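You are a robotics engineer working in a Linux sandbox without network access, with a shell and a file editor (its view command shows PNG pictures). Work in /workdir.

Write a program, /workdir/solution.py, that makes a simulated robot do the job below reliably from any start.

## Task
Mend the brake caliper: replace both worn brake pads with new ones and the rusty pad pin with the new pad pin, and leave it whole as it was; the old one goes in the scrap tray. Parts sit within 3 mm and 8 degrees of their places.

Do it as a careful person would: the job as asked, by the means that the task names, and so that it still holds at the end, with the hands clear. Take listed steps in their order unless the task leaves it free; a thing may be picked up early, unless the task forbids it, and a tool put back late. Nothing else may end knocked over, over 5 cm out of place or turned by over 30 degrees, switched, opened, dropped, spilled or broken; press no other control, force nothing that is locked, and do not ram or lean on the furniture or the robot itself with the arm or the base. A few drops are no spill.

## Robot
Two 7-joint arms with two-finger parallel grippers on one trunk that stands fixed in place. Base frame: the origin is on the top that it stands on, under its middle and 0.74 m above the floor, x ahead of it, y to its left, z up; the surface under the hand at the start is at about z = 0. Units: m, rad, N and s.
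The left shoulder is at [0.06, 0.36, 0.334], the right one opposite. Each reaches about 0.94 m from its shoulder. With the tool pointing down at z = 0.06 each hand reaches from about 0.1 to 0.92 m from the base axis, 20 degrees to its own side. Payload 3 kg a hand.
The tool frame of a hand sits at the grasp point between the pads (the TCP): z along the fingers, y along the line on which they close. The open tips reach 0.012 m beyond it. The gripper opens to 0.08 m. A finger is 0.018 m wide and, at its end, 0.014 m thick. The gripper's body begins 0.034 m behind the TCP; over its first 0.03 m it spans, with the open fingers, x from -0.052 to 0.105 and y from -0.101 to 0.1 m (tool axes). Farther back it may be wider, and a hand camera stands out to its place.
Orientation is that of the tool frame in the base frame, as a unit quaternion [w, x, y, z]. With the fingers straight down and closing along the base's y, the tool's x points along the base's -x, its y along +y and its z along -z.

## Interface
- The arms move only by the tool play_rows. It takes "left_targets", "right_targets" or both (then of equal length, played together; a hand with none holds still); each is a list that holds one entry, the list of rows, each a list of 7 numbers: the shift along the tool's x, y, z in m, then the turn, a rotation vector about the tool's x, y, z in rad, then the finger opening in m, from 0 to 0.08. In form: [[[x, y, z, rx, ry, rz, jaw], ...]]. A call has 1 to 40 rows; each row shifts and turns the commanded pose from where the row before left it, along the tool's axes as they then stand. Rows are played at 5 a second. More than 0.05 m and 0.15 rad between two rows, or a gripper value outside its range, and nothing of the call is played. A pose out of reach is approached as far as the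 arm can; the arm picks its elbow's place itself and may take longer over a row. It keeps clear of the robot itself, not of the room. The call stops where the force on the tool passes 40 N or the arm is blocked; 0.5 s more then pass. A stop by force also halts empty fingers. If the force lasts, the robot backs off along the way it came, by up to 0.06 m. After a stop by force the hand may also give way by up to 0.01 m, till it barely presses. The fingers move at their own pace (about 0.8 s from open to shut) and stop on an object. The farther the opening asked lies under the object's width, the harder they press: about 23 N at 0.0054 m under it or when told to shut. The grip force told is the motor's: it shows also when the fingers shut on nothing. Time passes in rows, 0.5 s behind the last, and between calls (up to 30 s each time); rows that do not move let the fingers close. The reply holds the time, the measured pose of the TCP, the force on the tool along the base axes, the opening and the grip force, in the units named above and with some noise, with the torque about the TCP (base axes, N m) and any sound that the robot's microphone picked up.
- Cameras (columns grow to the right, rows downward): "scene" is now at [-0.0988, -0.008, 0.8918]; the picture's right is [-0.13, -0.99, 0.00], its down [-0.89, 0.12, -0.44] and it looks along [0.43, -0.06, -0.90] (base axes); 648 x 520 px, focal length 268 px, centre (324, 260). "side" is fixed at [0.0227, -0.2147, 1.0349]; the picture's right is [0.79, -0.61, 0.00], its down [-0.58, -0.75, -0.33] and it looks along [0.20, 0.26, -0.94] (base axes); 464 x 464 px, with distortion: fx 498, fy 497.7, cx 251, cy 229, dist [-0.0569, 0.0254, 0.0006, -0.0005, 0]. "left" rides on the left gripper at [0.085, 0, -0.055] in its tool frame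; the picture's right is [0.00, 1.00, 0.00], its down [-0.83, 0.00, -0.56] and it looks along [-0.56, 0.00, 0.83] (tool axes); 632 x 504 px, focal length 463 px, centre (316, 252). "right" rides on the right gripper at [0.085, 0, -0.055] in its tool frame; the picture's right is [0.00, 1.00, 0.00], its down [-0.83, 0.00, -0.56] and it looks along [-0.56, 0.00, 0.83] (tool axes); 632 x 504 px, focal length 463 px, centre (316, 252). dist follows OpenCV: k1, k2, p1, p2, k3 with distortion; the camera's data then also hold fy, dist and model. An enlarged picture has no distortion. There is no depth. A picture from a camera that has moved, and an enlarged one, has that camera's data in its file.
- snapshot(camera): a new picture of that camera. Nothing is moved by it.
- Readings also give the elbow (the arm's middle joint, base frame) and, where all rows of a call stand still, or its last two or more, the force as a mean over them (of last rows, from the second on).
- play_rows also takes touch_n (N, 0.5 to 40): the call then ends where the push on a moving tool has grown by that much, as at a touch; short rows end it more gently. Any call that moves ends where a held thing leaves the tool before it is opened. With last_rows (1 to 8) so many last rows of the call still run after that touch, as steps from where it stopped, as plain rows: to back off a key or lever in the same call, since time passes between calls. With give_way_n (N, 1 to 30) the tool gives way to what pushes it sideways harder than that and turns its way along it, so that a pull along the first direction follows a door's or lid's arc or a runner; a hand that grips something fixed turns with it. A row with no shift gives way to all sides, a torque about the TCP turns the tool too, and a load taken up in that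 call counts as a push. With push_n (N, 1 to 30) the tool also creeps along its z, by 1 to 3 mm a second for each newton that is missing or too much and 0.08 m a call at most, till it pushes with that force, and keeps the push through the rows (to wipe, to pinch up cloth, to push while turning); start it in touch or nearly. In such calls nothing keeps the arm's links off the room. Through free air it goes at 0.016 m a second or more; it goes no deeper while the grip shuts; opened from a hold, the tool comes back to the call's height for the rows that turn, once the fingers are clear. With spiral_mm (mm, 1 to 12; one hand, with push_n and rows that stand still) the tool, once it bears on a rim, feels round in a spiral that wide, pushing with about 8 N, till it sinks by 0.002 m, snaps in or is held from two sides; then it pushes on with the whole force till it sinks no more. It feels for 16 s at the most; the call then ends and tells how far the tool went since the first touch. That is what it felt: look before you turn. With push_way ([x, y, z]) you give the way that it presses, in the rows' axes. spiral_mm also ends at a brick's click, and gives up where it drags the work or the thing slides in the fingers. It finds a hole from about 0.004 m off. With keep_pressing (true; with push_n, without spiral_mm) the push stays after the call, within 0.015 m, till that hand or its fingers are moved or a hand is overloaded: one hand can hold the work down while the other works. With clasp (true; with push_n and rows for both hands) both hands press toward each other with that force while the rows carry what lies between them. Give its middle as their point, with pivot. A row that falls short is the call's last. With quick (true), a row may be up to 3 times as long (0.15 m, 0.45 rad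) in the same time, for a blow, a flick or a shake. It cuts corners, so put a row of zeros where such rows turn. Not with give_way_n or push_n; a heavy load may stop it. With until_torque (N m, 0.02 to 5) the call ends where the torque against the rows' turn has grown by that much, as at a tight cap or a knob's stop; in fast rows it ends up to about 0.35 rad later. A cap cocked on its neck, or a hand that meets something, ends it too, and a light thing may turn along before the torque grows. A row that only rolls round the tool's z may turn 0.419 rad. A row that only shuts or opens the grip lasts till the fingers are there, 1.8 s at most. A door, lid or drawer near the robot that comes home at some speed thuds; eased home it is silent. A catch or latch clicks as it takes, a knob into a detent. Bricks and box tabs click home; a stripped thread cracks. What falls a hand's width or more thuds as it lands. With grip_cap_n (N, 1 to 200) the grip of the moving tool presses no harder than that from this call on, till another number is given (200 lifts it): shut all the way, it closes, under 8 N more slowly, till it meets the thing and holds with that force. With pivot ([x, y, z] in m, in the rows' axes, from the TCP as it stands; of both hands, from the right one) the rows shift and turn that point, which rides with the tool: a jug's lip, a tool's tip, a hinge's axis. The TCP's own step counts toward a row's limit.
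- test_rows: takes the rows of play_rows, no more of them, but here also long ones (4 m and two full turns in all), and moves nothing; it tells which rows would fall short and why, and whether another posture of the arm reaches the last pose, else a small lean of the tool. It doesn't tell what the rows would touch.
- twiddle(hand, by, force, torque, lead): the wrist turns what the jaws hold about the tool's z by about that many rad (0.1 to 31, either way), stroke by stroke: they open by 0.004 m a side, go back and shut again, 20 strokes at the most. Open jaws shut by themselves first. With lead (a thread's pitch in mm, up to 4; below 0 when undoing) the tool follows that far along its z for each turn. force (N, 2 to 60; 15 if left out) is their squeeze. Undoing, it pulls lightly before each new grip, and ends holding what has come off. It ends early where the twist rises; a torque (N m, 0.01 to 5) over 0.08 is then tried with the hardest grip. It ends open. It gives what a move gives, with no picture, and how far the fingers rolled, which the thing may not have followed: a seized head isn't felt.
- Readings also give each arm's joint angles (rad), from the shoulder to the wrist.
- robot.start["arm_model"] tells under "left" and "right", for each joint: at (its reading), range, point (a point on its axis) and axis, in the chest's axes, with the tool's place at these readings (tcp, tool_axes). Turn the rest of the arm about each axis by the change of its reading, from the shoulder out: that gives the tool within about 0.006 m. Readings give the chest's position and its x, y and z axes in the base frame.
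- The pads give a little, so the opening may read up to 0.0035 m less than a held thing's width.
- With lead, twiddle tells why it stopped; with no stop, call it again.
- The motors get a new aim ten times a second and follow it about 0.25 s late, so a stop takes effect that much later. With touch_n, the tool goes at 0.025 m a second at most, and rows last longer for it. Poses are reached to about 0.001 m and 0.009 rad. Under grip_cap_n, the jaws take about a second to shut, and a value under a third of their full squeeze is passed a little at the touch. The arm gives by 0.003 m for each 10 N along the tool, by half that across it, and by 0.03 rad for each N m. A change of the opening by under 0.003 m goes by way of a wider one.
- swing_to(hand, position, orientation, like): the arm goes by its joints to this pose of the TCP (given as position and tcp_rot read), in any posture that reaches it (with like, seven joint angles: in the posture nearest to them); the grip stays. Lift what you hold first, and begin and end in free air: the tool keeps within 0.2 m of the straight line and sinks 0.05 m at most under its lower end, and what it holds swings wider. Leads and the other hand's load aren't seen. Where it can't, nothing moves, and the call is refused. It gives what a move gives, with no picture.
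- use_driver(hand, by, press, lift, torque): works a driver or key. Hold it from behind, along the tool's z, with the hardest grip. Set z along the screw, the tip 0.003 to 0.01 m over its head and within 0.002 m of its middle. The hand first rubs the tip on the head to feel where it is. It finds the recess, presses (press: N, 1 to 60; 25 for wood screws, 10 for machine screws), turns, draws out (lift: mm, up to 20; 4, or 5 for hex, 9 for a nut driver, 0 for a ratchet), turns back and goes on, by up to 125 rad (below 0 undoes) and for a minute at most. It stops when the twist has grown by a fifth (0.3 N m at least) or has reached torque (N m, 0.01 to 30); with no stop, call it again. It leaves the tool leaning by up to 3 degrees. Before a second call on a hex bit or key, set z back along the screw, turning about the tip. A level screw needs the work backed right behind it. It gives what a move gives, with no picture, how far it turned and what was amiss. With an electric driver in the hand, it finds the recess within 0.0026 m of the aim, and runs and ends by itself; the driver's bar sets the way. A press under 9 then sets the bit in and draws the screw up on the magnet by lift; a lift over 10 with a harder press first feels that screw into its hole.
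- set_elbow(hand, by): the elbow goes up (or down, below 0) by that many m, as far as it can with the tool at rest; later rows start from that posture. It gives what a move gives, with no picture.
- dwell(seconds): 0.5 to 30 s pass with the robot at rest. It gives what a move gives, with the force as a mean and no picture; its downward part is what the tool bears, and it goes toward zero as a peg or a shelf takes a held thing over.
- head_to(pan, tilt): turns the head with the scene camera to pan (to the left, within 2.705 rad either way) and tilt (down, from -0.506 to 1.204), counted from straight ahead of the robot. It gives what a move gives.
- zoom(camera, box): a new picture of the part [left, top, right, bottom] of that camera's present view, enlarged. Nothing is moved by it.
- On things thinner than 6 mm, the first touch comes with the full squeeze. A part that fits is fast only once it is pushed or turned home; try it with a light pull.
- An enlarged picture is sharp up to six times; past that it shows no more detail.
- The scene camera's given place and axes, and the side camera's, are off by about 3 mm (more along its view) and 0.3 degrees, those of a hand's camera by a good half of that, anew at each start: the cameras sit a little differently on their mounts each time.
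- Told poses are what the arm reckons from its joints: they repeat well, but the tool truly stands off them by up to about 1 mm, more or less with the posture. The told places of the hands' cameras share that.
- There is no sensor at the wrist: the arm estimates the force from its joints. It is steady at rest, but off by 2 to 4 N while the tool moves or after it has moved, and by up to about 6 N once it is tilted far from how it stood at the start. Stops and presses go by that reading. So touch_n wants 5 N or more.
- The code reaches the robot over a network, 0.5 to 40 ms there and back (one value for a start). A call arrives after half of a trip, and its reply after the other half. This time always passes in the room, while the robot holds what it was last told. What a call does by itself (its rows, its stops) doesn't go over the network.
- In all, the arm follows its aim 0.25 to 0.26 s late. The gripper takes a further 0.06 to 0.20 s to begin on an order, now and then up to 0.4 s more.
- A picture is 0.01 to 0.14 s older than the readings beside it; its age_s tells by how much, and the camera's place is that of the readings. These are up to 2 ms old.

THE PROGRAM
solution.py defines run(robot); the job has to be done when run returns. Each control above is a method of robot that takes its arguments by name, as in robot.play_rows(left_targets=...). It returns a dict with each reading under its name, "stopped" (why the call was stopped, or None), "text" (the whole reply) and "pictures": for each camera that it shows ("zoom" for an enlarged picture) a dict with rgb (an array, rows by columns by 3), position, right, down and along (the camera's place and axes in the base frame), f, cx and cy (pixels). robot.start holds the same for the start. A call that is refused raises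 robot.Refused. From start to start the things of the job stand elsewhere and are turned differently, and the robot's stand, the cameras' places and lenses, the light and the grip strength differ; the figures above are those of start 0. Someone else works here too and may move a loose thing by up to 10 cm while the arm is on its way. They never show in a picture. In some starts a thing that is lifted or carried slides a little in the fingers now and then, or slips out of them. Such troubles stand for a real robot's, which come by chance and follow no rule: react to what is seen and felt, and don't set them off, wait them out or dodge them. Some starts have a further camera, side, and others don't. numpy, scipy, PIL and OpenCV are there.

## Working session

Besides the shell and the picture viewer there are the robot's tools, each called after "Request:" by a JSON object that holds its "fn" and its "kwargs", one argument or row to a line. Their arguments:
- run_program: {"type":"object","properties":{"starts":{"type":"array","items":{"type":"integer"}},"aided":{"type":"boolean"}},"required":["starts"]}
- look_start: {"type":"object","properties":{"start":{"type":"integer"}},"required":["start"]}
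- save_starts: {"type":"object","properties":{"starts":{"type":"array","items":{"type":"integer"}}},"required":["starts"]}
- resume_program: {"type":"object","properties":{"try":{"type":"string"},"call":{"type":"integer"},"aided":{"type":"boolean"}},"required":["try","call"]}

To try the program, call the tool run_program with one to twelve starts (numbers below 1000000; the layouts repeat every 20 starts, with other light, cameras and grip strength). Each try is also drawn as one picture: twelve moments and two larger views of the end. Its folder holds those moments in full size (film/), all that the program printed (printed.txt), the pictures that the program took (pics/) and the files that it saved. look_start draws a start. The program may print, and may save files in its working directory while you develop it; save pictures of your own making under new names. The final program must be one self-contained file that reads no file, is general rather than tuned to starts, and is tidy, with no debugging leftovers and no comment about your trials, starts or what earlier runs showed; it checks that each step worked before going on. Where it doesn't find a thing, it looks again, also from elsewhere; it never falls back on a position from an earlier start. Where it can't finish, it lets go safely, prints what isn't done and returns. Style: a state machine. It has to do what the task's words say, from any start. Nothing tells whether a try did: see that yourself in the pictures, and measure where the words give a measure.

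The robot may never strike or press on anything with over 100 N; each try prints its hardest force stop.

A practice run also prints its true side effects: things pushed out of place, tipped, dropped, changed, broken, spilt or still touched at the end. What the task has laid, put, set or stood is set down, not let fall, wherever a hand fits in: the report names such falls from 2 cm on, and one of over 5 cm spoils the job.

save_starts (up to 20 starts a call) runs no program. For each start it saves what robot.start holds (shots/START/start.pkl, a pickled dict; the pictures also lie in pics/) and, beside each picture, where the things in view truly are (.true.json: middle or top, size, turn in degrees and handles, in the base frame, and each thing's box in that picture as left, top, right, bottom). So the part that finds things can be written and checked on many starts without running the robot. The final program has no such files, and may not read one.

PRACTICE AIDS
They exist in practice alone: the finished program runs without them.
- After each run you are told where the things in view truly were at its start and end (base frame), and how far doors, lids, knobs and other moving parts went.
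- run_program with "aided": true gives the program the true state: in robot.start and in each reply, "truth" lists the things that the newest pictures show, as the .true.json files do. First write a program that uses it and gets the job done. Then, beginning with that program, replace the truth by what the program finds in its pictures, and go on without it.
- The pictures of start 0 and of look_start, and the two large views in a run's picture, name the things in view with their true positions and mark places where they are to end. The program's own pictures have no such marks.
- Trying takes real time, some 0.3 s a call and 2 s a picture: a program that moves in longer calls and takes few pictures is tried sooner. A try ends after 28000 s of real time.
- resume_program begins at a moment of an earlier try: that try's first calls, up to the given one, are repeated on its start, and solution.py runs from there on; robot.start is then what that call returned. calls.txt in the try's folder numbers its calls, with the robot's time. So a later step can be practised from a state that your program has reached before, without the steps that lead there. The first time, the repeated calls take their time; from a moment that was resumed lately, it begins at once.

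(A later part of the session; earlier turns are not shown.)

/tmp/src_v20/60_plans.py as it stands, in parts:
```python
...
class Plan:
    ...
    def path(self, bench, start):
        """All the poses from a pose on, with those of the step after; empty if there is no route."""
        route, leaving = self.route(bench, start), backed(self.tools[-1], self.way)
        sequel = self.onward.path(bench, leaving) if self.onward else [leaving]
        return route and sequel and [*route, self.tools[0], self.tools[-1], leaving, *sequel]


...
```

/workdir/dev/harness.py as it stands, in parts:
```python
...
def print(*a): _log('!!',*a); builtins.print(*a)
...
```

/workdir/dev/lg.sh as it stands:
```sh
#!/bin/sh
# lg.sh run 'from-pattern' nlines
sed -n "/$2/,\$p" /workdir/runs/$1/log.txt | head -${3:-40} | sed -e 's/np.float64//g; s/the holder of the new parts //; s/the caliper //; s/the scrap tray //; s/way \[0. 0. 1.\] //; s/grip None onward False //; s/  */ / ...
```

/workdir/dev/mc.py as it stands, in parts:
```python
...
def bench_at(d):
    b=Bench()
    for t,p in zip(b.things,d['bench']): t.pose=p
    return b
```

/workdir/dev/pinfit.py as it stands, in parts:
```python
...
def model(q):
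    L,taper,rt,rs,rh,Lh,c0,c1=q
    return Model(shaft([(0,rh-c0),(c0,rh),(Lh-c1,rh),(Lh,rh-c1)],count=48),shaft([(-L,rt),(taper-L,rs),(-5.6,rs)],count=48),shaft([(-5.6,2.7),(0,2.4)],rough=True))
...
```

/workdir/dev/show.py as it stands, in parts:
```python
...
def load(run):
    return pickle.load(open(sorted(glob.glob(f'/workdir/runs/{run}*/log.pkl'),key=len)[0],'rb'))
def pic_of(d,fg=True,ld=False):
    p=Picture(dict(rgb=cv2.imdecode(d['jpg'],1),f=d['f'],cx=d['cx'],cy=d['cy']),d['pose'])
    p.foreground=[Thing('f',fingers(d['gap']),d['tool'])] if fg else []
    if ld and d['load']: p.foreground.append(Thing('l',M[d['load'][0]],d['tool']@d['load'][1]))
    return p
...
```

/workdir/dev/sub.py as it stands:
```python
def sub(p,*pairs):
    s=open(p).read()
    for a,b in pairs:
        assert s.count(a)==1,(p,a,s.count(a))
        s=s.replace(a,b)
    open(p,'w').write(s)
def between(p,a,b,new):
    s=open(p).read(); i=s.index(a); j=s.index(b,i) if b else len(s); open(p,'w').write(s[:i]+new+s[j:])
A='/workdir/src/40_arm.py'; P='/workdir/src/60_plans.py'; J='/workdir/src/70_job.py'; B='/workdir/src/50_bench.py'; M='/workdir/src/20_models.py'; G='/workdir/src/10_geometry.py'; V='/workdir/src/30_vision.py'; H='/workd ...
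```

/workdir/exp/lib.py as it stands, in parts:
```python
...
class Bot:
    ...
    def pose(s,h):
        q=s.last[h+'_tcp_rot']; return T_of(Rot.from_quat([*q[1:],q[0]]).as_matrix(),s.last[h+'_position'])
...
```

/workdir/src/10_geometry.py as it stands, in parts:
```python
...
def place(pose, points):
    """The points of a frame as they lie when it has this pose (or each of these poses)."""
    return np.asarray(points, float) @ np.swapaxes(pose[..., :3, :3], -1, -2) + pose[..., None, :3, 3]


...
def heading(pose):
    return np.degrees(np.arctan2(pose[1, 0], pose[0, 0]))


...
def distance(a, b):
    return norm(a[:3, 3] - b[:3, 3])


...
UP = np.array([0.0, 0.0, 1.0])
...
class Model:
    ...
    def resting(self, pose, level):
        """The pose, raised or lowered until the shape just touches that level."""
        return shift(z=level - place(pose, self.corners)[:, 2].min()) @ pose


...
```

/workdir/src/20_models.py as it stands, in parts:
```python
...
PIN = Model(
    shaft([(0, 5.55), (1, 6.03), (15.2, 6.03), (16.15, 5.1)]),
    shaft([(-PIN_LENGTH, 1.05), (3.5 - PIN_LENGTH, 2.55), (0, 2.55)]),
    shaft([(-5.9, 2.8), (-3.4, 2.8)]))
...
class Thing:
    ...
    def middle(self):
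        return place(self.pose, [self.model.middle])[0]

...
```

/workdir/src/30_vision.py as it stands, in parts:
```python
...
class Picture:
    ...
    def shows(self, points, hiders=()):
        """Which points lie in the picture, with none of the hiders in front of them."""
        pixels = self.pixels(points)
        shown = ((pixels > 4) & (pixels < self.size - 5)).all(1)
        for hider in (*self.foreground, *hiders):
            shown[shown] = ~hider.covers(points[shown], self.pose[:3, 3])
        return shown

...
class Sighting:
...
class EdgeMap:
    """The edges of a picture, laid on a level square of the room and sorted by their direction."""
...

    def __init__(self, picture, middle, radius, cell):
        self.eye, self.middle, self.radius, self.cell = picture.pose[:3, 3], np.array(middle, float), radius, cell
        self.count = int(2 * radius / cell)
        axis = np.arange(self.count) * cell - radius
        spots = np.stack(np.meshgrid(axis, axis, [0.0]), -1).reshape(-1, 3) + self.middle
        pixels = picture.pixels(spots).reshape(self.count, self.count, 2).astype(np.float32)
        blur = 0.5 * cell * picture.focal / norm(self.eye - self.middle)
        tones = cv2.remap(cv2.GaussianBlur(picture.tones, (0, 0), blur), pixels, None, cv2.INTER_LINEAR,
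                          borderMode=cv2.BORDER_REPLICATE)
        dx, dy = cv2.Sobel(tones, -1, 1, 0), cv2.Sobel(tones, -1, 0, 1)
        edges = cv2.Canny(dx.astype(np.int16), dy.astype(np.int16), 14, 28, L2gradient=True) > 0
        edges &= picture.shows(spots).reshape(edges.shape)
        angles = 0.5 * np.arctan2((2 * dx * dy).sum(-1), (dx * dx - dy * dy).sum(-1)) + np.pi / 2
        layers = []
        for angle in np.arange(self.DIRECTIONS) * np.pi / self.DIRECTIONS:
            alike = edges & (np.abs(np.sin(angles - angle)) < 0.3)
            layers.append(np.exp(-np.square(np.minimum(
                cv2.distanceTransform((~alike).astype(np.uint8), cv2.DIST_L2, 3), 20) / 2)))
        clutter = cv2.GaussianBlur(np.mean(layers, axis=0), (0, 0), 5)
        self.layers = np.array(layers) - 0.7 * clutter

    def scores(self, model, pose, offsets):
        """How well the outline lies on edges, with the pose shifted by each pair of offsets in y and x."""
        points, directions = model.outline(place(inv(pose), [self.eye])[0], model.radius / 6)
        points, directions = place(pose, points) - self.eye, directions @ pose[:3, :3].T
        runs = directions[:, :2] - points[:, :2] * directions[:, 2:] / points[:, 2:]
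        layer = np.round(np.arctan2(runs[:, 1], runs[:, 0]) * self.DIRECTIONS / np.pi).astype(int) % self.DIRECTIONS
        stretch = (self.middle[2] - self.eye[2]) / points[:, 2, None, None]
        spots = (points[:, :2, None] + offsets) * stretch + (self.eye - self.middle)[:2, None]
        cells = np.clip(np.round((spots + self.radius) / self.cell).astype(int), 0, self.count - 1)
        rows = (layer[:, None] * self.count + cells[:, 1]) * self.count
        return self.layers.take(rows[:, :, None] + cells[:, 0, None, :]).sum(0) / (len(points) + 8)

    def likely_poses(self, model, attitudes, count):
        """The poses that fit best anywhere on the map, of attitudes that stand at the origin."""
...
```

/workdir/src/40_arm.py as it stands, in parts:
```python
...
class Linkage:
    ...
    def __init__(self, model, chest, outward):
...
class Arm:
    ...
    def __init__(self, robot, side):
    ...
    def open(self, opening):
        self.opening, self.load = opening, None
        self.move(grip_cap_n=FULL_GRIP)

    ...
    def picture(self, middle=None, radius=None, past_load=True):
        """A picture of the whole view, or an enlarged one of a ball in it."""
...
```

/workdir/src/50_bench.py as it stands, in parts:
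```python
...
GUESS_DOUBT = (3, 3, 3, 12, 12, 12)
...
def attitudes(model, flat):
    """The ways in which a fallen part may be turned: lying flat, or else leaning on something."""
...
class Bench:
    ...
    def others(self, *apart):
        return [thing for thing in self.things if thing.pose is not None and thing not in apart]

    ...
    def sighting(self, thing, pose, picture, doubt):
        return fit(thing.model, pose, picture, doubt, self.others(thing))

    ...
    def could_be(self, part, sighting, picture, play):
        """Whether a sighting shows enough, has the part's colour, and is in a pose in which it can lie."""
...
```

```bash
cd /workdir && dev/lg.sh 030_start11 '604s call' 150 170 | grep -v "hunt_fixture\|plan .* slant [23]. roll" | head -42
```

```text
[604s call 519] GRASP the new pin
 l 607.7 {'touch_n': 12.0} p [277.6 28.2 185.4] F [-1.4 -1.3 1.1] gap 23.7 0.0 []
 l 608.6 G p [277.2 28.3 185.3] F [-3. -0.5 0.1] gap 10.4 44.1 []
[609s call 522] DRAW_OUT the new pin
 l 612.3 {'touch_n': 30.0} p [263.6 -26.1 185.6] F [-1. -0.5 1.7] gap 10.4 44.3 ['heard: pop']
 see_load [10.4 0. -5.2 7.9 -0. 179.7] PIN True w 0.72 m 0.74 v 0.84 pic [191] d [0.4 0.3 2. -0. -5.5 0.1] at [265.2 -15.4 294.9]
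[615s call 527] FIT_PIN the new pin
 plan left cost 0.3+0.1 at [276.5 27.7 185.8] head 75 slant 5 roll 1 strain 0.0 route 0.3 step 0 tests 1
 confirm CALIPER True w 0.50 m 0.52 v 0.85 pic [192] d [0.3 0. 0.1 -0. 0.1 0. ] at [285.2 60.6 181.6]
 see_load [10.3 -0. -5.3 8. -0. 179.8] PIN True w 0.73 m 0.75 v 0.84 pic [193] d [0.1 0.1 -0.1 0. -0. 0.1] at [263.9 -19.3 183.6]
 l 627.0 {'touch_n': 10} p [264.2 -16.7 188.3] F [-0.7 -1.8 0.8] gap 10.4 44.1 ['TOUCH']
!! FIT_PIN, the new pin: its tip missed the bore
[627s call 540] DRAW_OUT the new pin
 l 628.6 {'touch_n': 30.0} p [261.9 -26.5 188.3] F [-1.5 -0.3 -0.7] gap 10.4 44.0 []
 see_load [10. 0. -5. -7.9 0. -179.8] PIN True w 0.68 m 0.70 v 0.84 pic [194] d [-0. -0. 0.5 -0. 0.9 0.2] at [264.2 -16.1 295.8]
[631s call 545] FIT_PIN the new pin
 plan left cost 1.5+0.0 at [254.9 6.3 319.6] head 60 slant 19 roll -3 strain 0.0 route 0.3 step 0 tests 1
 plan left cost 0.3+0.1 at [276.3 27.9 186.1] head 75 slant 5 roll 1 strain 0.0 route 0.3 step 0 tests 1
 confirm CALIPER True w 0.47 m 0.48 v 0.85 pic [197] d [-0.2 0.1 -0.2 -0. 0.1 0.3] at [285.1 60.8 181.8]
 see_load [9.2 -0. -4.2 -7.9 0. -179.8] PIN True w 0.71 m 0.73 v 0.80 pic [198] d [0.9 0. 0.7 0. 0. -0.1] at [265.1 -19.8 183.3]
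 l 648.2 {'touch_n': 10} p [266.5 -16.4 185.1] F [0.3 -1.4 0.3] gap 10.4 44.7 ['TOUCH']
!! FIT_PIN, the new pin: its tip missed the bore
[648s call 564] DRAW_OUT the new pin
 l 649.8 {'touch_n': 30.0} p [264. -25.1 184.8] F [0.4 -0.3 0.6] gap 10.4 44.0 []
 see_load [9.2 -0. -4.2 7.9 -0. 179.8] PIN True w 0.67 m 0.69 v 0.80 pic [199] d [-0.3 0. 0.3 0. 0.6 -0. ] at [265.8 -16. 297. ]
[652s call 569] FIT_PIN the new pin
 plan left cost 1.5+0.0 at [286.1 -1.3 319.6] head 90 slant 19 roll 19 strain 0.0 route 0.3 step 0 tests 1 cpu 0.2
 plan left cost 0.3+0.3 at [276.5 28.5 185.5] head 75 slant 5 roll 1 strain 0.0 route 0.3 step 0 tests 1
 confirm CALIPER True w 0.49 m 0.51 v 0.85 pic [202] d [-0.4 -0.1 -0.6 -0. 0.1 0.2] at [285. 60.8 181.6]
 see_load [9.2 -0. -4.2 7.9 -0. 179.8] PIN True w 0.73 m 0.76 v 0.80 pic [203] d [0.1 -0. -0. 0. 0. 0. ] at [262.1 -18.4 182. ]
 l 669.3 {'touch_n': 10} p [263.3 -15.7 185.1] F [0.2 -1.5 -0.2] gap 10.4 44.0 ['TOUCH']
!! FIT_PIN, the new pin: its tip missed the bore
[669s call 588] DRAW_OUT the new pin
 l 671.0 {'touch_n': 30.0} p [260.8 -24.2 184.8] F [-0.7 -1.2 0.9] gap 10.4 44.2 []
 see_load [9.2 0. -4.2 7.8 -0. 179.8] PIN True w 0.69 m 0.72 v 0.80 pic [204] d [-0.3 -0. 0.3 -0. 0.6 -0. ] at [263.1 -15.4 296.3]
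[673s call 593] FIT_PIN the new pin
 plan left cost 1.5+0.0 at [286. -1.3 319.6] head 90 slant 19 roll 19 strain 0.0 route 0.3 step 0 tests 1
 plan left cost 0.3+0.3 at [276.4 28.5 185.6] head 75 slant 5 roll 1 strain 0.0 route 0.3 step 0 tests 1
 confirm CALIPER True w 0.49 m 0.50 v 0.85 pic [207] d [-0.4 0.1 -0.5 -0. 0.1 0.2] at [285.1 60.8 181.7]
 see_load [9. 0. -3.9 -5. 0.1 -179.5] PIN True w 0.71 m 0.73 v 0.81 pic [208] d [0.2 -0. 0.3 0. 1.8 0.5] at [264.2 -18.8 181.9]
 l 691.0 {'touch_n': 10} p [266.9 -9.3 184.1] F [-0.3 -1.1 0. ] gap 10.4 44.3 []
 l 693.6 {'touch_n': 15} p [271.7 10.7 184.4] F [-1.9 -10.1 -1.6] gap 10.4 44.3 []
```

```bash
cd /workdir && dev/lg.sh 030_start12 'GRASP the second new pad' 190 170 | grep -v "hunt_fixture\|plan .* slant [23]. roll.*step 0 tests" | head -105
```

```text
[250s call 191] GRASP the second new pad
 r 254.4 {'touch_n': 12.0} p [284.6 -109.8 72. ] F [1.2 0.1 -1.8] gap 34.6 0.0 []
 r 255.3 G p [284.6 -109.7 72.1] F [0.9 0.3 -1.6] gap 21.6 36.1 []
[255s call 194] DRAW_OUT the second new pad
 r 258.1 {'touch_n': 30.0} p [284.1 -110. 112.5] F [-1. 1.6 -2.8] gap 21.6 35.8 []
 see_load [-3.1 0.4 -16.8 36. -1.4 -175.9] PAD True w 0.45 m 0.45 v 0.97 pic [51] d [3.9 -0.7 -0.6 1. 8.4 0.8] at [279.4 -116.4 284.7]
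[261s call 199] FIT_PAD the second new pad
 confirm CALIPER True w 0.57 m 0.61 v 0.66 pic [52] d [1. 0.9 -1.1 -0. -0. 0.2] at [285.5 58.5 181.5]
 see_load [-5.3 0.5 -22.3 48.6 -1.7 -172. ] PAD True w 0.41 m 0.42 v 0.98 pic [53] d [4.2 -0.2 -4.2 0.1 8.4 0.8] at [289.5 72.9 253.8]
 r 273.2 {'touch_n': 14.0} p [282.4 50.4 248.8] F [2.5 2.9 -1.9] gap 21.1 35.4 ['TOUCH']
!! FIT_PAD, the second new pad: it caught on its way into the caliper
[273s call 208] DRAW_OUT the second new pad
 r 276.0 {'touch_n': 30.0} p [281.9 50.7 288.4] F [3.2 1.8 -3. ] gap 21.1 35.9 []
 see_load [-2.6 -0.1 -22. 36.3 -1.5 -176.3] PAD True w 0.45 m 0.46 v 0.96 pic [54] d [-2.4 0.6 -1.2 0.1 -8.3 -1.2] at [285.9 64. 282.4]
[278s call 213] FIT_PAD the second new pad
 plan right cost 1.9+0.0 at [316.1 111. 318. ] head -120 slant 19 roll -46 strain 0.0 route 0.3 step 0 tests 1 cpu 0.2
 confirm CALIPER True w 0.58 m 0.61 v 0.67 pic [57] d [0.8 0.4 -1. -0. -0. -0.1] at [285.4 58.6 181.4]
 see_load [-1.9 -0.1 -21.4 -34.1 1.3 176.6] PAD True w 0.45 m 0.45 v 0.96 pic [58] d [-1.2 0. 0.3 -0.2 -1.7 -0.3] at [286.9 67.2 257.7]
 r 294.9 {'touch_n': 14.0} p [286.3 60.3 204.4] F [-0.1 7.2 6.8] gap 21.1 35.7 []
 r 296.2 G p [286.3 60.5 204.2] F [0.6 1.4 -0.9] gap 34.1 0.0 []
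 confirm the second new pad PAD True w 0.54 m 0.54 v 1.00 pic [61] d [0.3 -0.3 0.1 0.3 -0.4 0.2] at [288. 69.2 182.9]
[304s call 238] APPROACH the new pin
 plan left cost 0.0+0.0 at [202.3 -119.1 34.2] head 56 slant 0 roll -6 strain 1.0 route 0.3 step 0 grip (12.0, 0, True) onward True tests 1 cpu 0.9
 confirm HOLDER True w 0.63 m 0.67 v 0.68 pic [62] d [0.6 0.5 0.9 -0. -0. -0.3] at [249.1 -118.7 1. ]
 confirm the new pin PIN True w 0.70 m 0.70 v 1.00 pic [63] d [0.3 0. -0.7 -0. 0.1 0.1] at [207.9 -111.6 26.9]
[325s call 247] GRASP the new pin
 l 329.5 {'touch_n': 12.0} p [201.9 -119.7 34.4] F [0.4 -1.3 1. ] gap 23.5 0.1 []
 l 330.6 G p [201.9 -119.7 34.3] F [0.2 -0.8 0.3] gap 10.6 36.3 []
[331s call 250] DRAW_OUT the new pin
 l 333.4 {'touch_n': 30.0} p [201.9 -119.5 73.9] F [-0.2 0.1 -0.8] gap 10.6 35.9 []
 l 336.4 {} p [201.2 -120.7 299.7] F [0.3 -0.2 1.5] gap 0.0 27.5 ['heard: thud']
!! DRAW_OUT, the new pin: it slipped out of the fingers
[336s call 253] SEARCH the new pin
 hunt_part the new pin False
 hunt_part the new pin False
 find_part the new pin true [[153, -200, 5]] PIN False w 0.32 m 0.33 v 0.75 pic [79] d [1.2 -0.2 -1.2 -11. -8.8 0.1] at [282.3 -102.7 19.5] cpu 5.8
 hunt_part the new pin False
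 hunt_part the new pin False
 find_part the new pin true [[153, -200, 5]] PIN False w 0.41 m 0.42 v 0.95 pic [91] d [2.3 5. 6.7 -1.4 -9.4 -0.2] at [310.8 -116.2 26.1] cpu 6.0
 hunt_part the new pin PIN True w 0.63 m 0.63 v 1.00 pic [95] d [-3. -3.1 -2.9 -2.4 0.6 -1.2] at [161.2 -190.2 3.1] cpu 3.0
 find_part the new pin true [[153, -200, 5]] PIN True w 0.71 m 0.71 v 1.00 pic [98] d [3. -0.6 -0.2 2.1 0.2 -0.1] at [163.4 -188. 2.8] cpu 3.6
[380s call 312] APPROACH the new pin
 plan left cost 6.5+0.2 at [171.6 -177.1 12.9] head -127 slant 10 roll 160 strain 4.0 route 0.3 step 42 grip (12.0, 2, True) onward True tests 1 cpu 2.2
 confirm the new pin PIN True w 0.65 m 0.65 v 0.93 pic [99] d [0.7 0.8 0. -0.1 -5.9 0. ] at [163.2 -186.9 2.9]
[389s call 317] GRASP the new pin
 l 393.2 {'touch_n': 12.0} p [171.1 -176.7 14.3] F [0. -0.6 0.1] gap 24.5 0.1 []
 l 394.3 G p [171.1 -176.6 14.3] F [0.1 -0.3 0.5] gap 10.6 35.9 []
[394s call 320] DRAW_OUT the new pin
 l 397.3 {'touch_n': 30.0} p [190.6 -153.1 43.2] F [0.5 -1. -0.1] gap 10.6 35.9 []
 see_load [13.5 -0. -9.3 14.9 0. 179.2] PIN True w 0.72 m 0.73 v 0.87 pic [100] d [-0.6 -0. 3.3 -0. 5.7 -0.2] at [180.5 -166. 293.7]
[402s call 325] FIT_PIN the new pin
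 plan left cost 0.6+0.0 at [275.3 22.7 189.2] head 75 slant 10 roll 5 strain 0.0 route 0.3 step 0 tests 1
 l 405.6 {} p [242.1 -70.3 300.1] F [-0.2 -0.7 -0.7] gap 0.0 24.8 ['heard: thud', 'stopped in row 17 (left hand): the held thing left the tool; the commanded pose is now 
!! FIT_PIN, the new pin: it slipped out of the fingers
[406s call 327] SEARCH the new pin
 hunt_part the new pin PIN True w 0.58 m 0.58 v 1.00 pic [106] d [-1.1 -4.3 -1.9 0.5 6.1 -5.2] at [118.7 -29.6 3.4] cpu 3.0
 hunt_part the new pin False
 find_part the new pin true [[126, -16, 5]] PIN True w 0.60 m 0.60 v 1.00 pic [117] d [0.4 -0.1 -0.5 2.5 0.4 -0.7] at [118.8 -30.2 3. ] cpu 6.2
[428s call 360] APPROACH the new pin
 no plan; tests 0 cpu 0.4
!! APPROACH, the new pin: no hand has room for it
[428s call 360] SEARCH the new pin
 hunt_part the new pin PIN True w 0.52 m 0.52 v 1.00 pic [124] d [0.3 -4.1 -7.3 0. -1.3 0.2] at [119.5 -30.1 4.6] cpu 2.5
 hunt_part the new pin PIN True w 0.50 m 0.52 v 0.76 pic [133] d [1.1 4.4 -4.6 -1.4 3.8 -0.2] at [279.1 -112.2 20. ] cpu 3.3
 plan left cost 2.3+0.0 at [202.7 -15.1 339.7] head -0 slant 10 roll -59 strain 0.0 route 0.3 step 0 tests 1
 find_part the new pin true [[126, -16, 5]] PIN True w 0.65 m 0.65 v 1.00 pic [134] d [0.3 -2.7 -0.6 0.8 0.9 -0.2] at [116.9 -29.1 3.9] cpu 6.1
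[454s call 393] APPROACH the new pin
 plan left cost 22.3+3.6 at [111.3 -45.4 13.8] head 97 slant 41 roll 45 strain 0.2 route 0.5 step 0 grip ((23.45334811661494), 7.6, False) onward False tests 1 cpu 1.7
 confirm the new pin PIN True w 0.68 m 0.68 v 1.00 pic [135] d [-0.3 2.3 -0.9 -2.2 -0.3 0. ] at [119.1 -30. 5. ]
[466s call 398] GRASP the new pin
 l 469.7 {'touch_n': 12.0} p [112.5 -46. 15.3] F [-0.1 0.4 5.2] gap 36.0 0.0 []
 l 470.8 G p [113.2 -47. 15.5] F [0.7 -0.1 5.5] gap 9.6 35.7 []
[471s call 401] DRAW_OUT the new pin
 l 473.6 {'touch_n': 30.0} p [112.3 -46.2 53.5] F [0.3 -1.3 0.2] gap 9.6 35.6 []
 see_load [11.3 -2.5 -21.9 58.7 5.7 159.7] PIN True w 0.72 m 0.73 v 0.91 pic [136] d [-5. 2.5 -0.9 -0.2 4.6 -10.5] at [111.7 -24. 290.2]
[478s call 406] FIT_PIN the new pin
 no plan; tests 0
[478s call 406] SET_ASIDE the new pin
 see_load [11.1 -2.5 -22.2 58.7 5.7 159.6] PIN True w 0.71 m 0.72 v 0.91 pic [137] d [0. -0. -0.3 -2.1 -0.4 -0.1] at [349.3 -207. 55. ]
 l 494.5 {'touch_n': 12.0} p [332. -206.4 38.3] F [-0.3 0.2 1. ] gap 9.6 36.2 []
 l 495.6 G p [332. -206.4 38.3] F [0.4 0.5 1.1] gap 35.5 0.0 []
[499s call 415] SEARCH the new pin
 hunt_part the new pin PIN True w 0.63 m 0.63 v 1.00 pic [143] d [-0.7 3.5 -4.3 3.9 3.5 0.9] at [347.5 -206.8 2.9] cpu 2.3
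 plan left cost 1.4+0.0 at [361.2 -134.7 339.6] head 90 slant 10 roll 16 strain 0.0 route 0.3 step 0 tests 1
 find_part the new pin true [[363, -210, 5]] PIN True w 0.60 m 0.60 v 1.00 pic [148] d [-1.1 1.7 1.1 3. 0.3 0.6] at [348.1 -209. 2.9] cpu 2.6
[521s call 442] APPROACH the new pin
 plan left cost 2.3+0.1 at [337.1 -206.3 12.9] head -14 slant 4 roll -88 strain 0.3 route 0.3 step 0 grip (12.0, 2, True) onward True tests 1 cpu 0.6
 confirm the new pin PIN True w 0.65 m 0.65 v 1.00 pic [149] d [0.5 -2.4 2.8 -0.3 -1. 0.3] at [348.4 -206.6 5.7]
[529s call 447] GRASP the new pin
 l 533.2 {'touch_n': 12.0} p [337.3 -204. 16.3] F [-0.4 -0.5 1.5] gap 23.8 0.0 []
 l 534.1 G p [337.3 -204. 16.4] F [0.3 -0.9 1.4] gap 10.6 36.4 []
[534s call 450] DRAW_OUT the new pin
 l 537.0 {'touch_n': 30.0} p [337.3 -204.1 55.5] F [0.4 0.3 -0.7] gap 10.6 36.3 []
 see_load [12.5 -0. -9.2 0.2 0. 179.8] PIN True w 0.69 m 0.70 v 0.87 pic [150] d [-0.3 0.1 0. 0. -0. -0.3] at [348.1 -207.6 289.3]
[541s call 455] FIT_PIN the new pin
 plan left cost 0.0+0.0 at [275.9 24.9 191.4] head 75 slant 0 roll -2 strain 0.2 route 0.3 step 0 tests 1
 confirm CALIPER True w 0.51 m 0.53 v 0.74 pic [151] d [-0.5 0.3 -0.1 -0. 0. -0.2] at [285.6 60.2 182.2]
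 see_load [12.4 -0. -9.2 0.2 0. 179.8] PIN True w 0.72 m 0.74 v 0.87 pic [152] d [0.1 -0. -0. 0. -0. -0. ] at [264.8 -19.9 180.7]
 l 554.4 {'touch_n': 10} p [265.8 -12.7 190. ] F [1.3 0.3 1. ] gap 10.6 36.0 []
 l 556.9 {'touch_n': 15} p [270.9 7. 190.6] F [0.5 -7.5 0.4] gap 10.6 35.6 []
 l 559.0 {'touch_n': 15} p [272.7 14.6 190.9] F [-0.3 -9. -1.9] gap 10.6 35.9 []
 l 562.4 {'touch_n': 26.0} p [276.2 26.5 190.9] F [-1.6 -14.6 -2.9] gap 10.6 37.0 ['heard: snap']
 l 563.7 G p [276.2 26.5 190.8] F [-0.4 -0.5 0. ] gap 24.5 0.0 []
 confirm the new pin PIN True w 0.68 m 0.77 v 0.51 pic [155] d [-0.6 0.3 -1. 0. 1. -0.1] at [279.4 38.4 180.8]
[571s call 481] INSPECT the new pin
```

```bash
cd /workdir && cat dev/show.py dev/common.py dev/mc.py; python3 - <<'E'
import pickle
P,F=pickle.load(open('/workdir/runs/030_start11/log.pkl','rb'))
for i,p in enumerate(P):
    if p['tag']=='search' and p['f']<900: print(i,round(p['f']),p['pose'][:3,3].round())
E
```

```text
# usage: show.py run pic pic ...   draws the last fits of those pictures
exec(open('/workdir/dev/common.py').read())
M=dict(PAD=PAD,PIN=PIN,CALIPER=CALIPER,HOLDER=HOLDER,TRAY=TRAY,LEAFLET=LEAFLET,RACK=RACK)
def load(run):
    return pickle.load(open(sorted(glob.glob(f'/workdir/runs/{run}*/log.pkl'),key=len)[0],'rb'))
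def pic_of(d,fg=True,ld=False):
    p=Picture(dict(rgb=cv2.imdecode(d['jpg'],1),f=d['f'],cx=d['cx'],cy=d['cy']),d['pose'])
    p.foreground=[Thing('f',fingers(d['gap']),d['tool'])] if fg else []
    if ld and d['load']: p.foreground.append(Thing('l',M[d['load'][0]],d['tool']@d['load'][1]))
    return p
if __name__=='__main__':
    P,F=load(sys.argv[1]); ims=[]
    for a in sys.argv[2:]:
        raw=a.endswith('r'); i=int(a.rstrip('r'))
        d=P[i]; p=pic_of(d); fs=[f for f in F if i in f[1] and f[0] in M]
        best={}
        for f in fs:
            if f[0] not in best or f[6]>best[f[0]][6]: best[f[0]]=f
        ims.append(draw(p,[] if raw else [(M[n],f[3]) for n,f in best.items()],f"{i} {d['tag']} "+' '.join(f'{n} {f[6]:.2f}' for n,f in best.items())))
    cols=2 if len(ims)<=4 else 3
    while len(ims)%cols: ims.append(np.zeros_like(ims[0]))
    ims=[cv2.resize(i,ims[0].shape[1::-1]) for i in ims]
    out=np.vstack([np.hstack(ims[k:k+cols]) for k in range(0,len(ims),cols)])
    if out.shape[1]>1500: out=cv2.resize(out,None,fx=1500/out.shape[1],fy=1500/out.shape[1],interpolation=cv2.INTER_AREA)
    cv2.imwrite('/workdir/dev/out.png',out)
import glob,pickle,sys,time,json,os
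for f in sorted(glob.glob('/workdir/src/*.py')): exec(compile(open(f).read(),f,'exec'))
sys.path.insert(0,'/workdir/tools'); from mont import mont
np.set_printoptions(precision=2,suppress=True,linewidth=200)
def mm(T):
    T=np.array(T,float).copy(); T[:3,3]*=1000; return T
def six(a,b):
    return np.r_[(inv(a)@b)[:3,3],rotation_between(a,b)]
def draw(pic,items,text='',scale=1,hiders=()):
    im=cv2.cvtColor(pic.rgb,cv2.COLOR_RGB2BGR)
    if scale!=1: im=cv2.resize(im,None,fx=scale,fy=scale,interpolation=cv2.INTER_CUBIC)
    cols=[(0,255,255),(255,0,255),(255,255,0),(0,255,0),(0,0,255),(255,255,255),(255,0,0)]
    for k,(model,pose) in enumerate(items):
        pts,_=model.outline((inv(pose)@pic.pose)[:3,3],model.radius/30)
        if not len(pts): continue
        P=place(pose,pts); P=P[pic.shows(P,hiders)]
        for u,v in (pic.pixels(P)+.5)*scale-.5: cv2.circle(im,(int(round(u*16)),int(round(v*16))),12,cols[k%7],-1,cv2.LINE_AA,4)
    cv2.putText(im,text,(5,18),0,0.55,(0,0,0),3); cv2.putText(im,text,(5,18),0,0.55,(0,255,255),1)
    return im
def mount_of(start,h='right'):
    d=pickle.load(open(f'/workdir/shots/{start}/start.pkl','rb'))
    pose=fit(fingers(80),np.eye(4),Picture(d['pictures'][h],CAMERA_MOUNT),(6,4,6,.1,.1,.1)).pose
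    return inv(pose)@CAMERA_MOUNT
def truth_of(start):
    T={}
    for f in glob.glob(f'/workdir/shots/{start%20}/pics/*.true.json'):
        t=json.load(open(f))['things']
        if len(t)>len(T): T=t
    g=lambda n:[t for t in T if t['name']==n]
    c=np.mean([t['centre'] for t in g('worn brake pad')],0)*1000
    h=np.mean([t['centre'] for t in g('new brake pad')],0)*1000
    tr=g('scrap tray')[0]; l=g('brake leaflet')[0]
    return dict(caliper=shift(c[0],c[1],BORE_HEIGHT)@turn(z=-105),holder=shift(h[0],h[1])@turn(z=g('new brake pad')[0]['yaw'])@shift(y=-25),
        tray=shift(*np.array(tr['top'][:2])*1000)@turn(z=tr['yaw']),leaflet=shift(*np.array(l['centre'][:2])*1000)@turn(z=l['yaw'])@shift(y=-96.5))
exec(open('/workdir/dev/show.py').read().split("if __name__")[0])
class R: start=pickle.load(open('/workdir/shots/0/start.pkl','rb'))
arms=[Arm(R,'right'),Arm(R,'left')]
for a in arms: a.aim=a.ready; a.parked=True
def bench_of(s,done=0):
    b=Bench(); t=truth_of(s)
    b.caliper.pose,b.holder.pose,b.tray.pose,b.obstacles[0].pose=t['caliper'],t['holder'],t['tray'],t['leaflet']
    b.obstacles[1].pose=shift(t['caliper'][0,3]+258,t['caliper'][1,3]+274)
    for k,p in enumerate(b.parts):
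        p.pose=p.source.pose@p.berth if k>=done else (b.caliper.pose@p.seats[min(k-3,len(p.seats)-1)] if p.seats else None)
    return b
def best(b,plans,*more):
    return next(cheapest(plans,lambda p:p.hindrance(b),lambda p:p.rehearse(b),*more),(np.inf,None))
def picks(b,part,sk=False): return pickings(arms,b,part,GRIPS[part.model]+[skewed(g,part,a) for g in GRIPS[part.model] for a in SKEWS if sk])
def desc(c,p): return 'NONE' if p is None else f'{p.arm.side[0]}{c:.1f}/s{slant(p.tools[0]):.0f}'+f'w{p.width:.0f}'+('+' if p.onward else '')+f'/k{p.strain(B,p.route):.1f}'*('B' in globals())
def why(b,p,label=''):
    tools=np.array([p.tools[-1], *(backed(p.tools[0], back, p.sidestep) for back in (0, 12, 30, 60, 100, 150, 210, 290))])
    def worst(pts,lim):
        pts=np.array(pts); n=pts.shape[1]; pts=pts.reshape(-1,3)
        r=[(t.model.gaps(place(inv(t.pose),pts),lim),t.name) for t in b.others()]+[(pts[:,2],'    table'),(PARKED_ARM.gaps(place(inv(p.arm.neighbour.pose),pts),lim),'    neigh')]
        g,nm=min(r,key=lambda x:x[0].min()); i=g.argmin()
        return f'{g.min():.0f} {nm[4:12]}@{i//n}.{i%n} {pts[i].round()}'
    h=p.arm.linkage.follow(READY_ANGLES,[p.arm.ready]+p.arm.route(p.arm.ready,p.visit()[0],300)+p.visit())
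    print(label,p.arm.side[0],f'c{p.cost:.1f} h{p.hindrance(b):.1f} slant {slant(p.tools[0]):.0f} z',p.tools[0][:3,2],f'roll {p.arm.posture(p.tools[0])[1]:.0f}','F',worst(place(tools,finger_skin(p.width+6)),5),'H',worst(place(tools,HAND_SKIN),20),'B',None if h is None else (worst([p.arm.linkage.bones(q) for q in h],90),np.abs(h[:,None]-p.arm.linkage.limits).min((0,1))))
def bench_at(d):
    b=Bench()
    for t,p in zip(b.things,d['bench']): t.pose=p
    return b
57 504 [127. -51. 400.]
59 463 [174. 221. 398.]
60 751 [174. 221. 398.]
61 525 [268. -89. 480.]
67 525 [268. -89. 480.]
73 533 [421. -90. 479.]
79 533 [421. -90. 479.]
85 532 [270.  60. 479.]
91 532 [270.  60. 479.]
99 528 [150. -90. 480.]
105 528 [150. -90. 480.]
111 533 [ 270. -240.  479.]
117 533 [ 270. -240.  479.]
123 531 [439. -90. 480.]
129 531 [439. -90. 480.]
135 525 [390. 118. 480.]
141 525 [390. 118. 480.]
149 525 [150. 118. 481.]
```

```bash
cd /workdir && python3 dev/show.py 030_start11 61r 111r && cp dev/out.png /tmp/a.png && python3 dev/show.py 030_start12 68r 53 && python3 -c "
import cv2,numpy as np
cv2.imwrite('/workdir/dev/out.png',np.vstack([cv2.imread('/tmp/a.png'),cv2.imread('/workdir/dev/out.png')]))"
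```

```text
(no output)
```

View /workdir/dev/out.png

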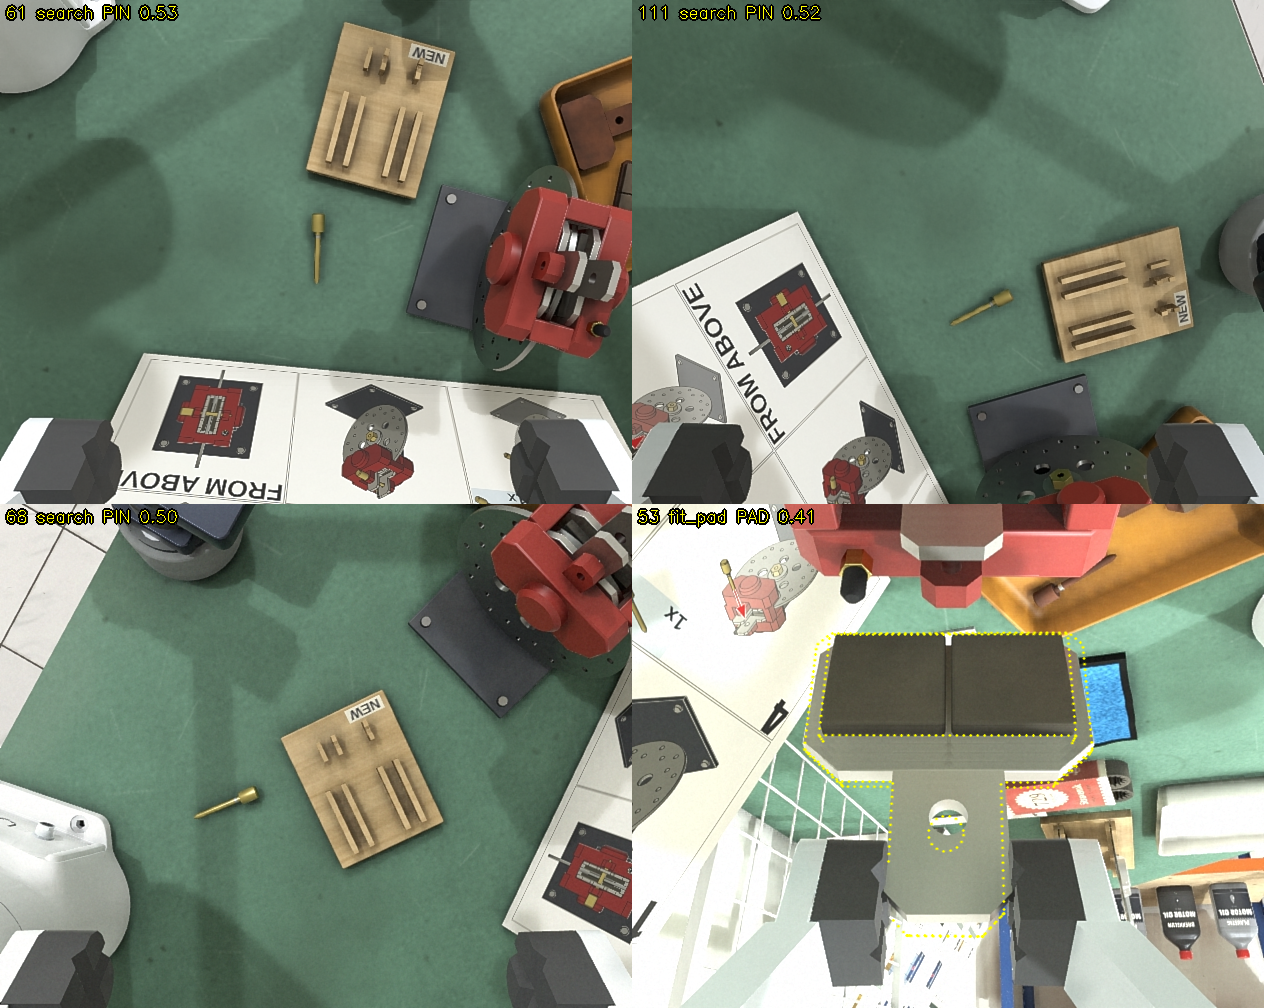

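```bash
cd /workdir && cat > /tmp/t1.py <<'E'
exec(open('/workdir/dev/mc.py').read())
for run,i,true in (('030_start11',61,(270,-89)),('030_start11',111,(270,-89)),('030_start12',68,(153,-200))):
    P,F=load(run); d=P[i]; p=pic_of(d); b=bench_at(d); part=b.parts[5]
    fs=[f for f in F if f[1]==[i]]
    print(run,i,len(fs))
    for k,f in enumerate(fs):
        m=place(f[3],[PIN.middle])[0]
        if norm(m[:2]-true)<25: print('   near',k,m,heading(f[3]),f[4:7], b.could_be(part,Sighting(f[3],f[4],f[5],100),p,20))
    spot=np.array([*p.pose[:2,3],0]) if i!=111 else np.array([270,-150,0.])
    em=EdgeMap(p,spot+14*UP,230,0.9)
    poses=[PIN.resting(a,8) for a in attitudes(PIN,True)]
    g=em.likely_poses(PIN,poses,400)
    print([ (k,round(heading(x))) for k,x in enumerate(g) if norm(place(x,[PIN.middle])[0,:2]-true)<10])
E
python3 /tmp/t1.py
```

```text
030_start11 61 64
   near 38 [271.49 -88.13   5.57] 178.61390540457057 (np.float32(0.34219098), np.float64(1.0), np.float64(0.34219096536221716)) True
[(53, 174), (297, 0)]
030_start11 111 59
   near 29 [271.28 -89.61   8.74] 175.79892329606963 (np.float32(0.3160621), np.float64(1.0), np.float64(0.31606207723202917)) True
[(16, 180), (198, 6), (203, -18)]
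030_start12 68 64
   near 29 [ 159.27 -199.41    8.97] 53.978665275262564 (np.float32(0.41099036), np.float64(1.0), np.float64(0.41099035221597424)) True
[(15, 54), (99, 42), (149, -138), (176, -126), (232, -126)]
```

```bash
cd /workdir && python3 - <<'E'
import sys; sys.path.insert(0,'dev')
from sub import *
sub(V,('def __init__(self, picture, middle, radius, cell):','def __init__(self, picture, middle, radius, cell, known=()):'),
('''        edges &= picture.shows(spots).reshape(edges.shape)
''','''        edges &= picture.shows(spots).reshape(edges.shape) & ~self.covered(known)
'''),
('''    def scores(self, model''','''    def covered(self, things):
        """The cells in and next to those bodies of the things that rise over the map."""
        mask = np.zeros((self.count, self.count), np.uint8)
        for thing in things:
            for body in thing.model.bodies:
                corners = place(thing.pose, body.rings.reshape(-1, 3)) - self.eye
                if self.middle[2] < self.eye[2] + corners[:, 2].max() < self.eye[2] - 50:
                    spots = corners * (self.middle[2] - self.eye[2]) / corners[:, 2:] + self.eye - self.middle
                    cells = np.round((spots[:, :2] + self.radius) / self.cell).astype(np.int32)
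                    cv2.fillConvexPoly(mask, cv2.convexHull(cells), 1)
        return cv2.dilate(mask, np.ones((5, 5))) > 0

    def scores(self, model'''))
E
cat > dev/huntset.py <<'E'
exec(open('/workdir/dev/mc.py').read())
out=[]
for f in sorted(glob.glob('/workdir/runs/0[1-9]*/log.pkl')):
    try: P,F=pickle.load(open(f,'rb'))
    except Exception as e: continue
    last=None
    for i,d in enumerate(P):
        if d.get('tag')!='search' or not d.get('truth') or 'bench' not in d or len(d['bench'])!=12: continue
        fs=[x for x in F if x[1]==[i]]
        if len(fs)<20 or fs[0][0] not in('PIN','PAD'): continue
        if last is not None and distance(last,d['pose'])<1: continue
        last=d['pose']
        b=bench_at(d); ks=[k for k,p in enumerate(b.parts) if p.pose is None]
        if len(ks)!=1: continue
        k=ks[0]; t=d['truth']; t=t if isinstance(t,list) else t['things']
        nm=['rusty','worn','worn','new brake','new brake','new pad pin'][k]
        cs=[1000*np.array(x['centre']) for x in t if nm in x['name']]
        cs=[c for c in cs if all(norm(c-p.middle)>12 for p in b.parts if p.pose is not None)]
        out.append((f.split('/')[-2],i,k,cs[0] if cs else None,d))
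pickle.dump(out,open('/tmp/huntset.pkl','wb'))
for o in out: print(o[:4],round(o[4]['f']))
E
python3 dev/huntset.py | awk '{print $1,$3,$4,$5,$6,$7}' | uniq -c | head -60
```

```text
      1 ('019_start0', 5, array([363., 150., 5.])) 634
      1 ('019_start0', 5, array([363., 150., 5.])) 635
      1 ('019_start0', 5, array([363., 150., 5.])) 645
      1 ('019_start1', 3, array([ 416., -136., 5.]))
      1 ('019_start11', 2, array([286., 67., 168.])) 635
      1 ('019_start11', 2, array([164., 196., 9.])) 635
     11 ('019_start11', 5, array([ 241., -181., 5.]))
      1 ('020_start1', 1, array([360., 11., 36.])) 635
      1 ('020_start1', 1, array([360., 11., 36.])) 636
      1 ('020_start1', 1, array([360., 11., 36.])) 645
      1 ('020_start1', 1, array([360., 11., 36.])) 646
      1 ('020_start1', 1, array([360., 11., 36.])) 645
      1 ('020_start1', 1, array([360., 11., 36.])) 669
      1 ('020_start1', 1, array([360., 11., 36.])) 636
      1 ('020_start1', 1, array([360., 11., 36.])) 634
      1 ('020_start1', 1, array([360., 11., 36.])) 636
      1 ('020_start1', 1, array([360., 10., 36.])) 635
      6 ('020_start1', 3, array([ 90., 211., 5.]))
      1 ('020_start12', 0, array([378., 132., 5.])) 635
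      1 ('020_start14', 3, array([181., -39., 41.])) 636
      1 ('020_start14', 3, array([327., -60., 5.])) 635
      1 ('020_start14', 4, array([180., -63., 29.])) 635
      1 ('020_start14', 4, array([182., -62., 29.])) 633
      1 ('020_start14', 4, array([358., 0., 5.])) 633
      1 ('020_start14', 4, array([330., 1., 5.])) 634
      1 ('020_start14', 4, array([330., -29., 5.])) 635
      2 ('020_start14', 4, array([330., -30., 5.])) 635
      1 ('020_start14', 4, array([385., 12., 5.])) 636
      1 ('020_start14', 4, array([330., -29., 5.])) 635
      1 ('020_start4', 0, array([292., -80., 11.])) 636
      1 ('020_start5', 0, array([282., 135., 9.])) 636
      1 ('020_start5', 1, array([370., 151., 29.])) 635
      1 ('020_start5', 1, array([370., 151., 29.])) 640
      2 ('020_start5', 1, array([370., 151., 29.])) 643
      1 ('020_start5', 1, array([370., 151., 29.])) 646
      1 ('020_start5', 1, array([370., 151., 29.])) 654
      1 ('020_start5', 1, array([370., 151., 29.])) 635
      1 ('020_start5', 1, array([370., 151., 29.])) 633
      1 ('020_start5', 1, array([370., 151., 29.])) 640
      1 ('020_start9', 2, array([287., 67., 168.])) 635
      1 ('020_start9', 2, array([287., 67., 168.])) 646
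      1 ('020_start9', 2, array([287., 67., 168.])) 645
      1 ('020_start9', 2, array([359., 179., 5.])) 634
      1 ('020_start9', 2, array([390., 180., 5.])) 636
      2 ('020_start9', 2, array([361., 211., 5.])) 635
      1 ('020_start9', 2, array([361., 211., 5.])) 645
      1 ('020_start9', 2, array([361., 210., 5.])) 633
      1 ('020_start9', 2, array([361., 210., 5.])) 635
      1 ('020_start9', 2, array([361., 210., 5.])) 645
      1 ('020_start9', 2, array([360., 181., 5.])) 636
      1 ('020_start9', 2, array([360., 181., 5.])) 635
      1 ('020_start9', 2, array([360., 181., 5.])) 647
      2 ('020_start9', 2, array([361., 210., 5.])) 635
      1 ('020_start9', 2, array([361., 210., 5.])) 645
      1 ('020_start9', 2, array([361., 210., 5.])) 647
      1 ('020_start9', 2, array([361., 210., 5.])) 636
      1 ('020_start9', 2, array([361., 210., 5.])) 635
      1 ('020_start9', 2, array([361., 210., 5.])) 646
      1 ('020_start9', 2, array([362., 211., 5.])) 634
      1 ('020_start9', 2, array([362., 211., 5.])) 635
```

```bash
cd /workdir && cat > dev/hunteval.py <<'E'
exec(open('/workdir/dev/mc.py').read())
S=pickle.load(open('/tmp/huntset.pkl','rb')); seen={}
for run,i,k,c,d in S:
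    if c is None or c[2]>100: continue
    key=(run,k,tuple((c/10).round())); p=pic_of(d); b=bench_at(d); part=b.parts[k]; model=part.model
    ray=p.pose[:3,:3]@np.r_[(p.size/2-p.centre)/p.focal,1]; spot=p.pose[:3,3]-ray*p.pose[2,3]/ray[2]
    if not p.shows(c[None]+(0,0,3),b.others())[0] or np.abs(c-spot)[:2].max()>200: continue
    seen[key]=seen.get(key,0)+1
    if seen[key]>(4 if model is PIN else 1): continue
    res=[]
    for flat in (True,False) if c[2]>10 else (True,):
      for known in ((),b.others()):
        em=EdgeMap(p,spot+14*UP,230,0.9,known)
        g=em.likely_poses(model,[model.resting(a,8) for a in attitudes(model,flat)],38)
        near=lambda x,r: norm(place(x,[model.middle])[0,:2]-c[:2])<r
        r1=next((n for n,x in enumerate(g) if near(x,14)),None)
        ss=sorted((b.sighting(part,x,p,GUESS_DOUBT) for x in g),key=lambda s:-s.merit)
        ss=[s for s in ss[:25] if b.could_be(part,s,p,20)]
        r2=next(((n,round(float(s.weight),2)) for n,s in enumerate(ss) if near(s.pose,8)),None)
        res.append((r1,r2))
    print(run,i,k,c,res,flush=True)
E
python3 dev/hunteval.py
```

```text
019_start0 75 5 [363. 150.   5.] [(2, (2, 0.37)), (0, (0, 0.37))]
019_start0 84 5 [363. 150.   5.] [(0, (0, 0.47)), (0, (0, 0.47))]
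019_start0 89 5 [363. 150.   5.] [(1, (0, 0.47)), (0, (0, 0.47))]
019_start1 61 3 [ 416. -136.    5.] [(0, (0, 0.62)), (0, (0, 0.62))]
019_start11 58 2 [164. 196.   9.] [(0, (0, 0.6)), (0, (0, 0.6))]
019_start11 95 5 [ 241. -181.    5.] [(7, (0, 0.43)), (2, (0, 0.43))]
019_start11 106 5 [ 241. -181.    5.] [(5, (4, 0.37)), (3, (0, 0.47))]
019_start11 116 5 [ 241. -181.    5.] [(10, (0, 0.47)), (1, (0, 0.47))]
019_start11 127 5 [ 241. -181.    5.] [(6, (3, 0.43)), (1, (3, 0.43))]
020_start1 33 1 [360.  11.  36.] [(None, None), (None, None), (0, (0, 0.54)), (0, (1, 0.54))]
020_start12 25 0 [378. 132.   5.] [(0, (0, 0.48)), (0, (0, 0.47))]
020_start14 49 3 [181. -39.  41.] [(6, (2, 0.51)), (None, None), (1, (7, 0.57)), (None, None)]
020_start14 71 3 [327. -60.   5.] [(0, (0, 0.78)), (0, (0, 0.78))]
020_start14 92 4 [180. -63.  29.] [(0, (0, 0.67)), (1, (0, 0.67)), (0, (0, 0.68)), (None, None)]
020_start14 120 4 [358.   0.   5.] [(0, (0, 0.73)), (0, (0, 0.73))]
020_start14 134 4 [330.   1.   5.] [(0, (0, 0.67)), (0, (0, 0.67))]
020_start14 152 4 [330. -29.   5.] [(0, (0, 0.72)), (0, (0, 0.72))]
020_start14 196 4 [385.  12.   5.] [(0, (0, 0.84)), (0, (0, 0.84))]
020_start4 19 0 [292. -80.  11.] [(12, (0, 0.39)), (0, (0, 0.39)), (11, (4, 0.36)), (1, (0, 0.37))]
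020_start5 23 0 [282. 135.   9.] [(11, (0, 0.34)), (2, (0, 0.34))]
020_start5 40 1 [370. 151.  29.] [(0, (0, 0.4)), (0, (0, 0.4)), (0, (4, 0.52)), (0, (0, 0.52))]
020_start9 71 2 [359. 179.   5.] [(0, (0, 0.56)), (0, (0, 0.6))]
020_start9 85 2 [390. 180.   5.] [(0, (0, 0.76)), (0, (0, 0.76))]
020_start9 100 2 [361. 211.   5.] [(0, (0, 0.65)), (0, (0, 0.65))]
020_start9 295 2 [331. -90.   5.] [(0, (0, 0.63)), (0, (0, 0.64))]
020_start9 459 2 [360. 241.   5.] [(0, (0, 0.62)), (0, (0, 0.62))]
020_start9 501 2 [330. 241.   5.] [(0, (0, 0.61)), (0, (0, 0.61))]
022_start1 53 3 [ 395. -241.    5.] [(0, (0, 0.84)), (0, (0, 0.75))]
022_start1 87 4 [ 299. -270.    5.] [(0, (0, 0.72)), (0, (0, 0.72))]
022_start1 107 4 [ 331. -240.    5.] [(0, (0, 0.75)), (0, (0, 0.75))]
022_start1 204 4 [ 361. -240.    5.] [(0, (0, 0.73)), (0, (0, 0.73))]
022_start1 215 4 [ 298. -317.    5.] [(0, (0, 0.68)), (0, (0, 0.68))]
022_start1 231 4 [ 300. -299.    5.] [(0, (0, 0.81)), (0, (0, 0.81))]
022_start1 246 4 [ 331. -300.    5.] [(0, (0, 0.85)), (0, (0, 0.85))]
022_start10 129 4 [ 199. -247.    9.] [(0, (0, 0.66)), (0, (0, 0.66))]
022_start4 47 2 [203. 113.   9.] [(0, (0, 0.43)), (0, (0, 0.43))]
022_start9 43 2 [330. 180.   5.] [(0, (0, 0.6)), (0, (0, 0.64))]
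022_start9 65 2 [392. 187.   5.] [(0, (0, 0.61)), (0, (0, 0.61))]
022_start9 92 2 [390. 210.   5.] [(0, (0, 0.63)), (0, (0, 0.63))]
029_start1 59 5 [ 118. -199.   27.] [(19, (3, 0.41)), (3, None), (0, (2, 0.46)), (11, (3, 0.46))]
030_start11 61 5 [270. -89.   5.] [(18, (19, 0.26)), (4, (15, 0.26))]
030_start11 73 5 [270. -89.   5.] [(34, (7, 0.32)), (7, (14, 0.34))]
030_start11 85 5 [270. -89.   5.] [(15, (8, 0.31)), (1, (14, 0.31))]
030_start11 99 5 [270. -89.   5.] [(4, (8, 0.37)), (2, (9, 0.37))]
030_start12 68 5 [ 153. -200.    5.] [(12, (10, 0.34)), (2, (10, 0.34))]
030_start12 80 5 [ 153. -200.    5.] [(1, (12, 0.34)), (0, (0, 0.43))]
030_start12 92 5 [ 153. -200.    5.] [(0, (1, 0.36)), (0, (9, 0.36))]
030_start12 105 5 [126. -16.   5.] [(20, (4, 0.41)), (0, (4, 0.41))]
030_start12 122 5 [126. -16.   5.] [(9, (2, 0.42)), (0, (0, 0.42))]
030_start12 142 5 [ 363. -210.    5.] [(35, (0, 0.47)), (2, (0, 0.47))]
```

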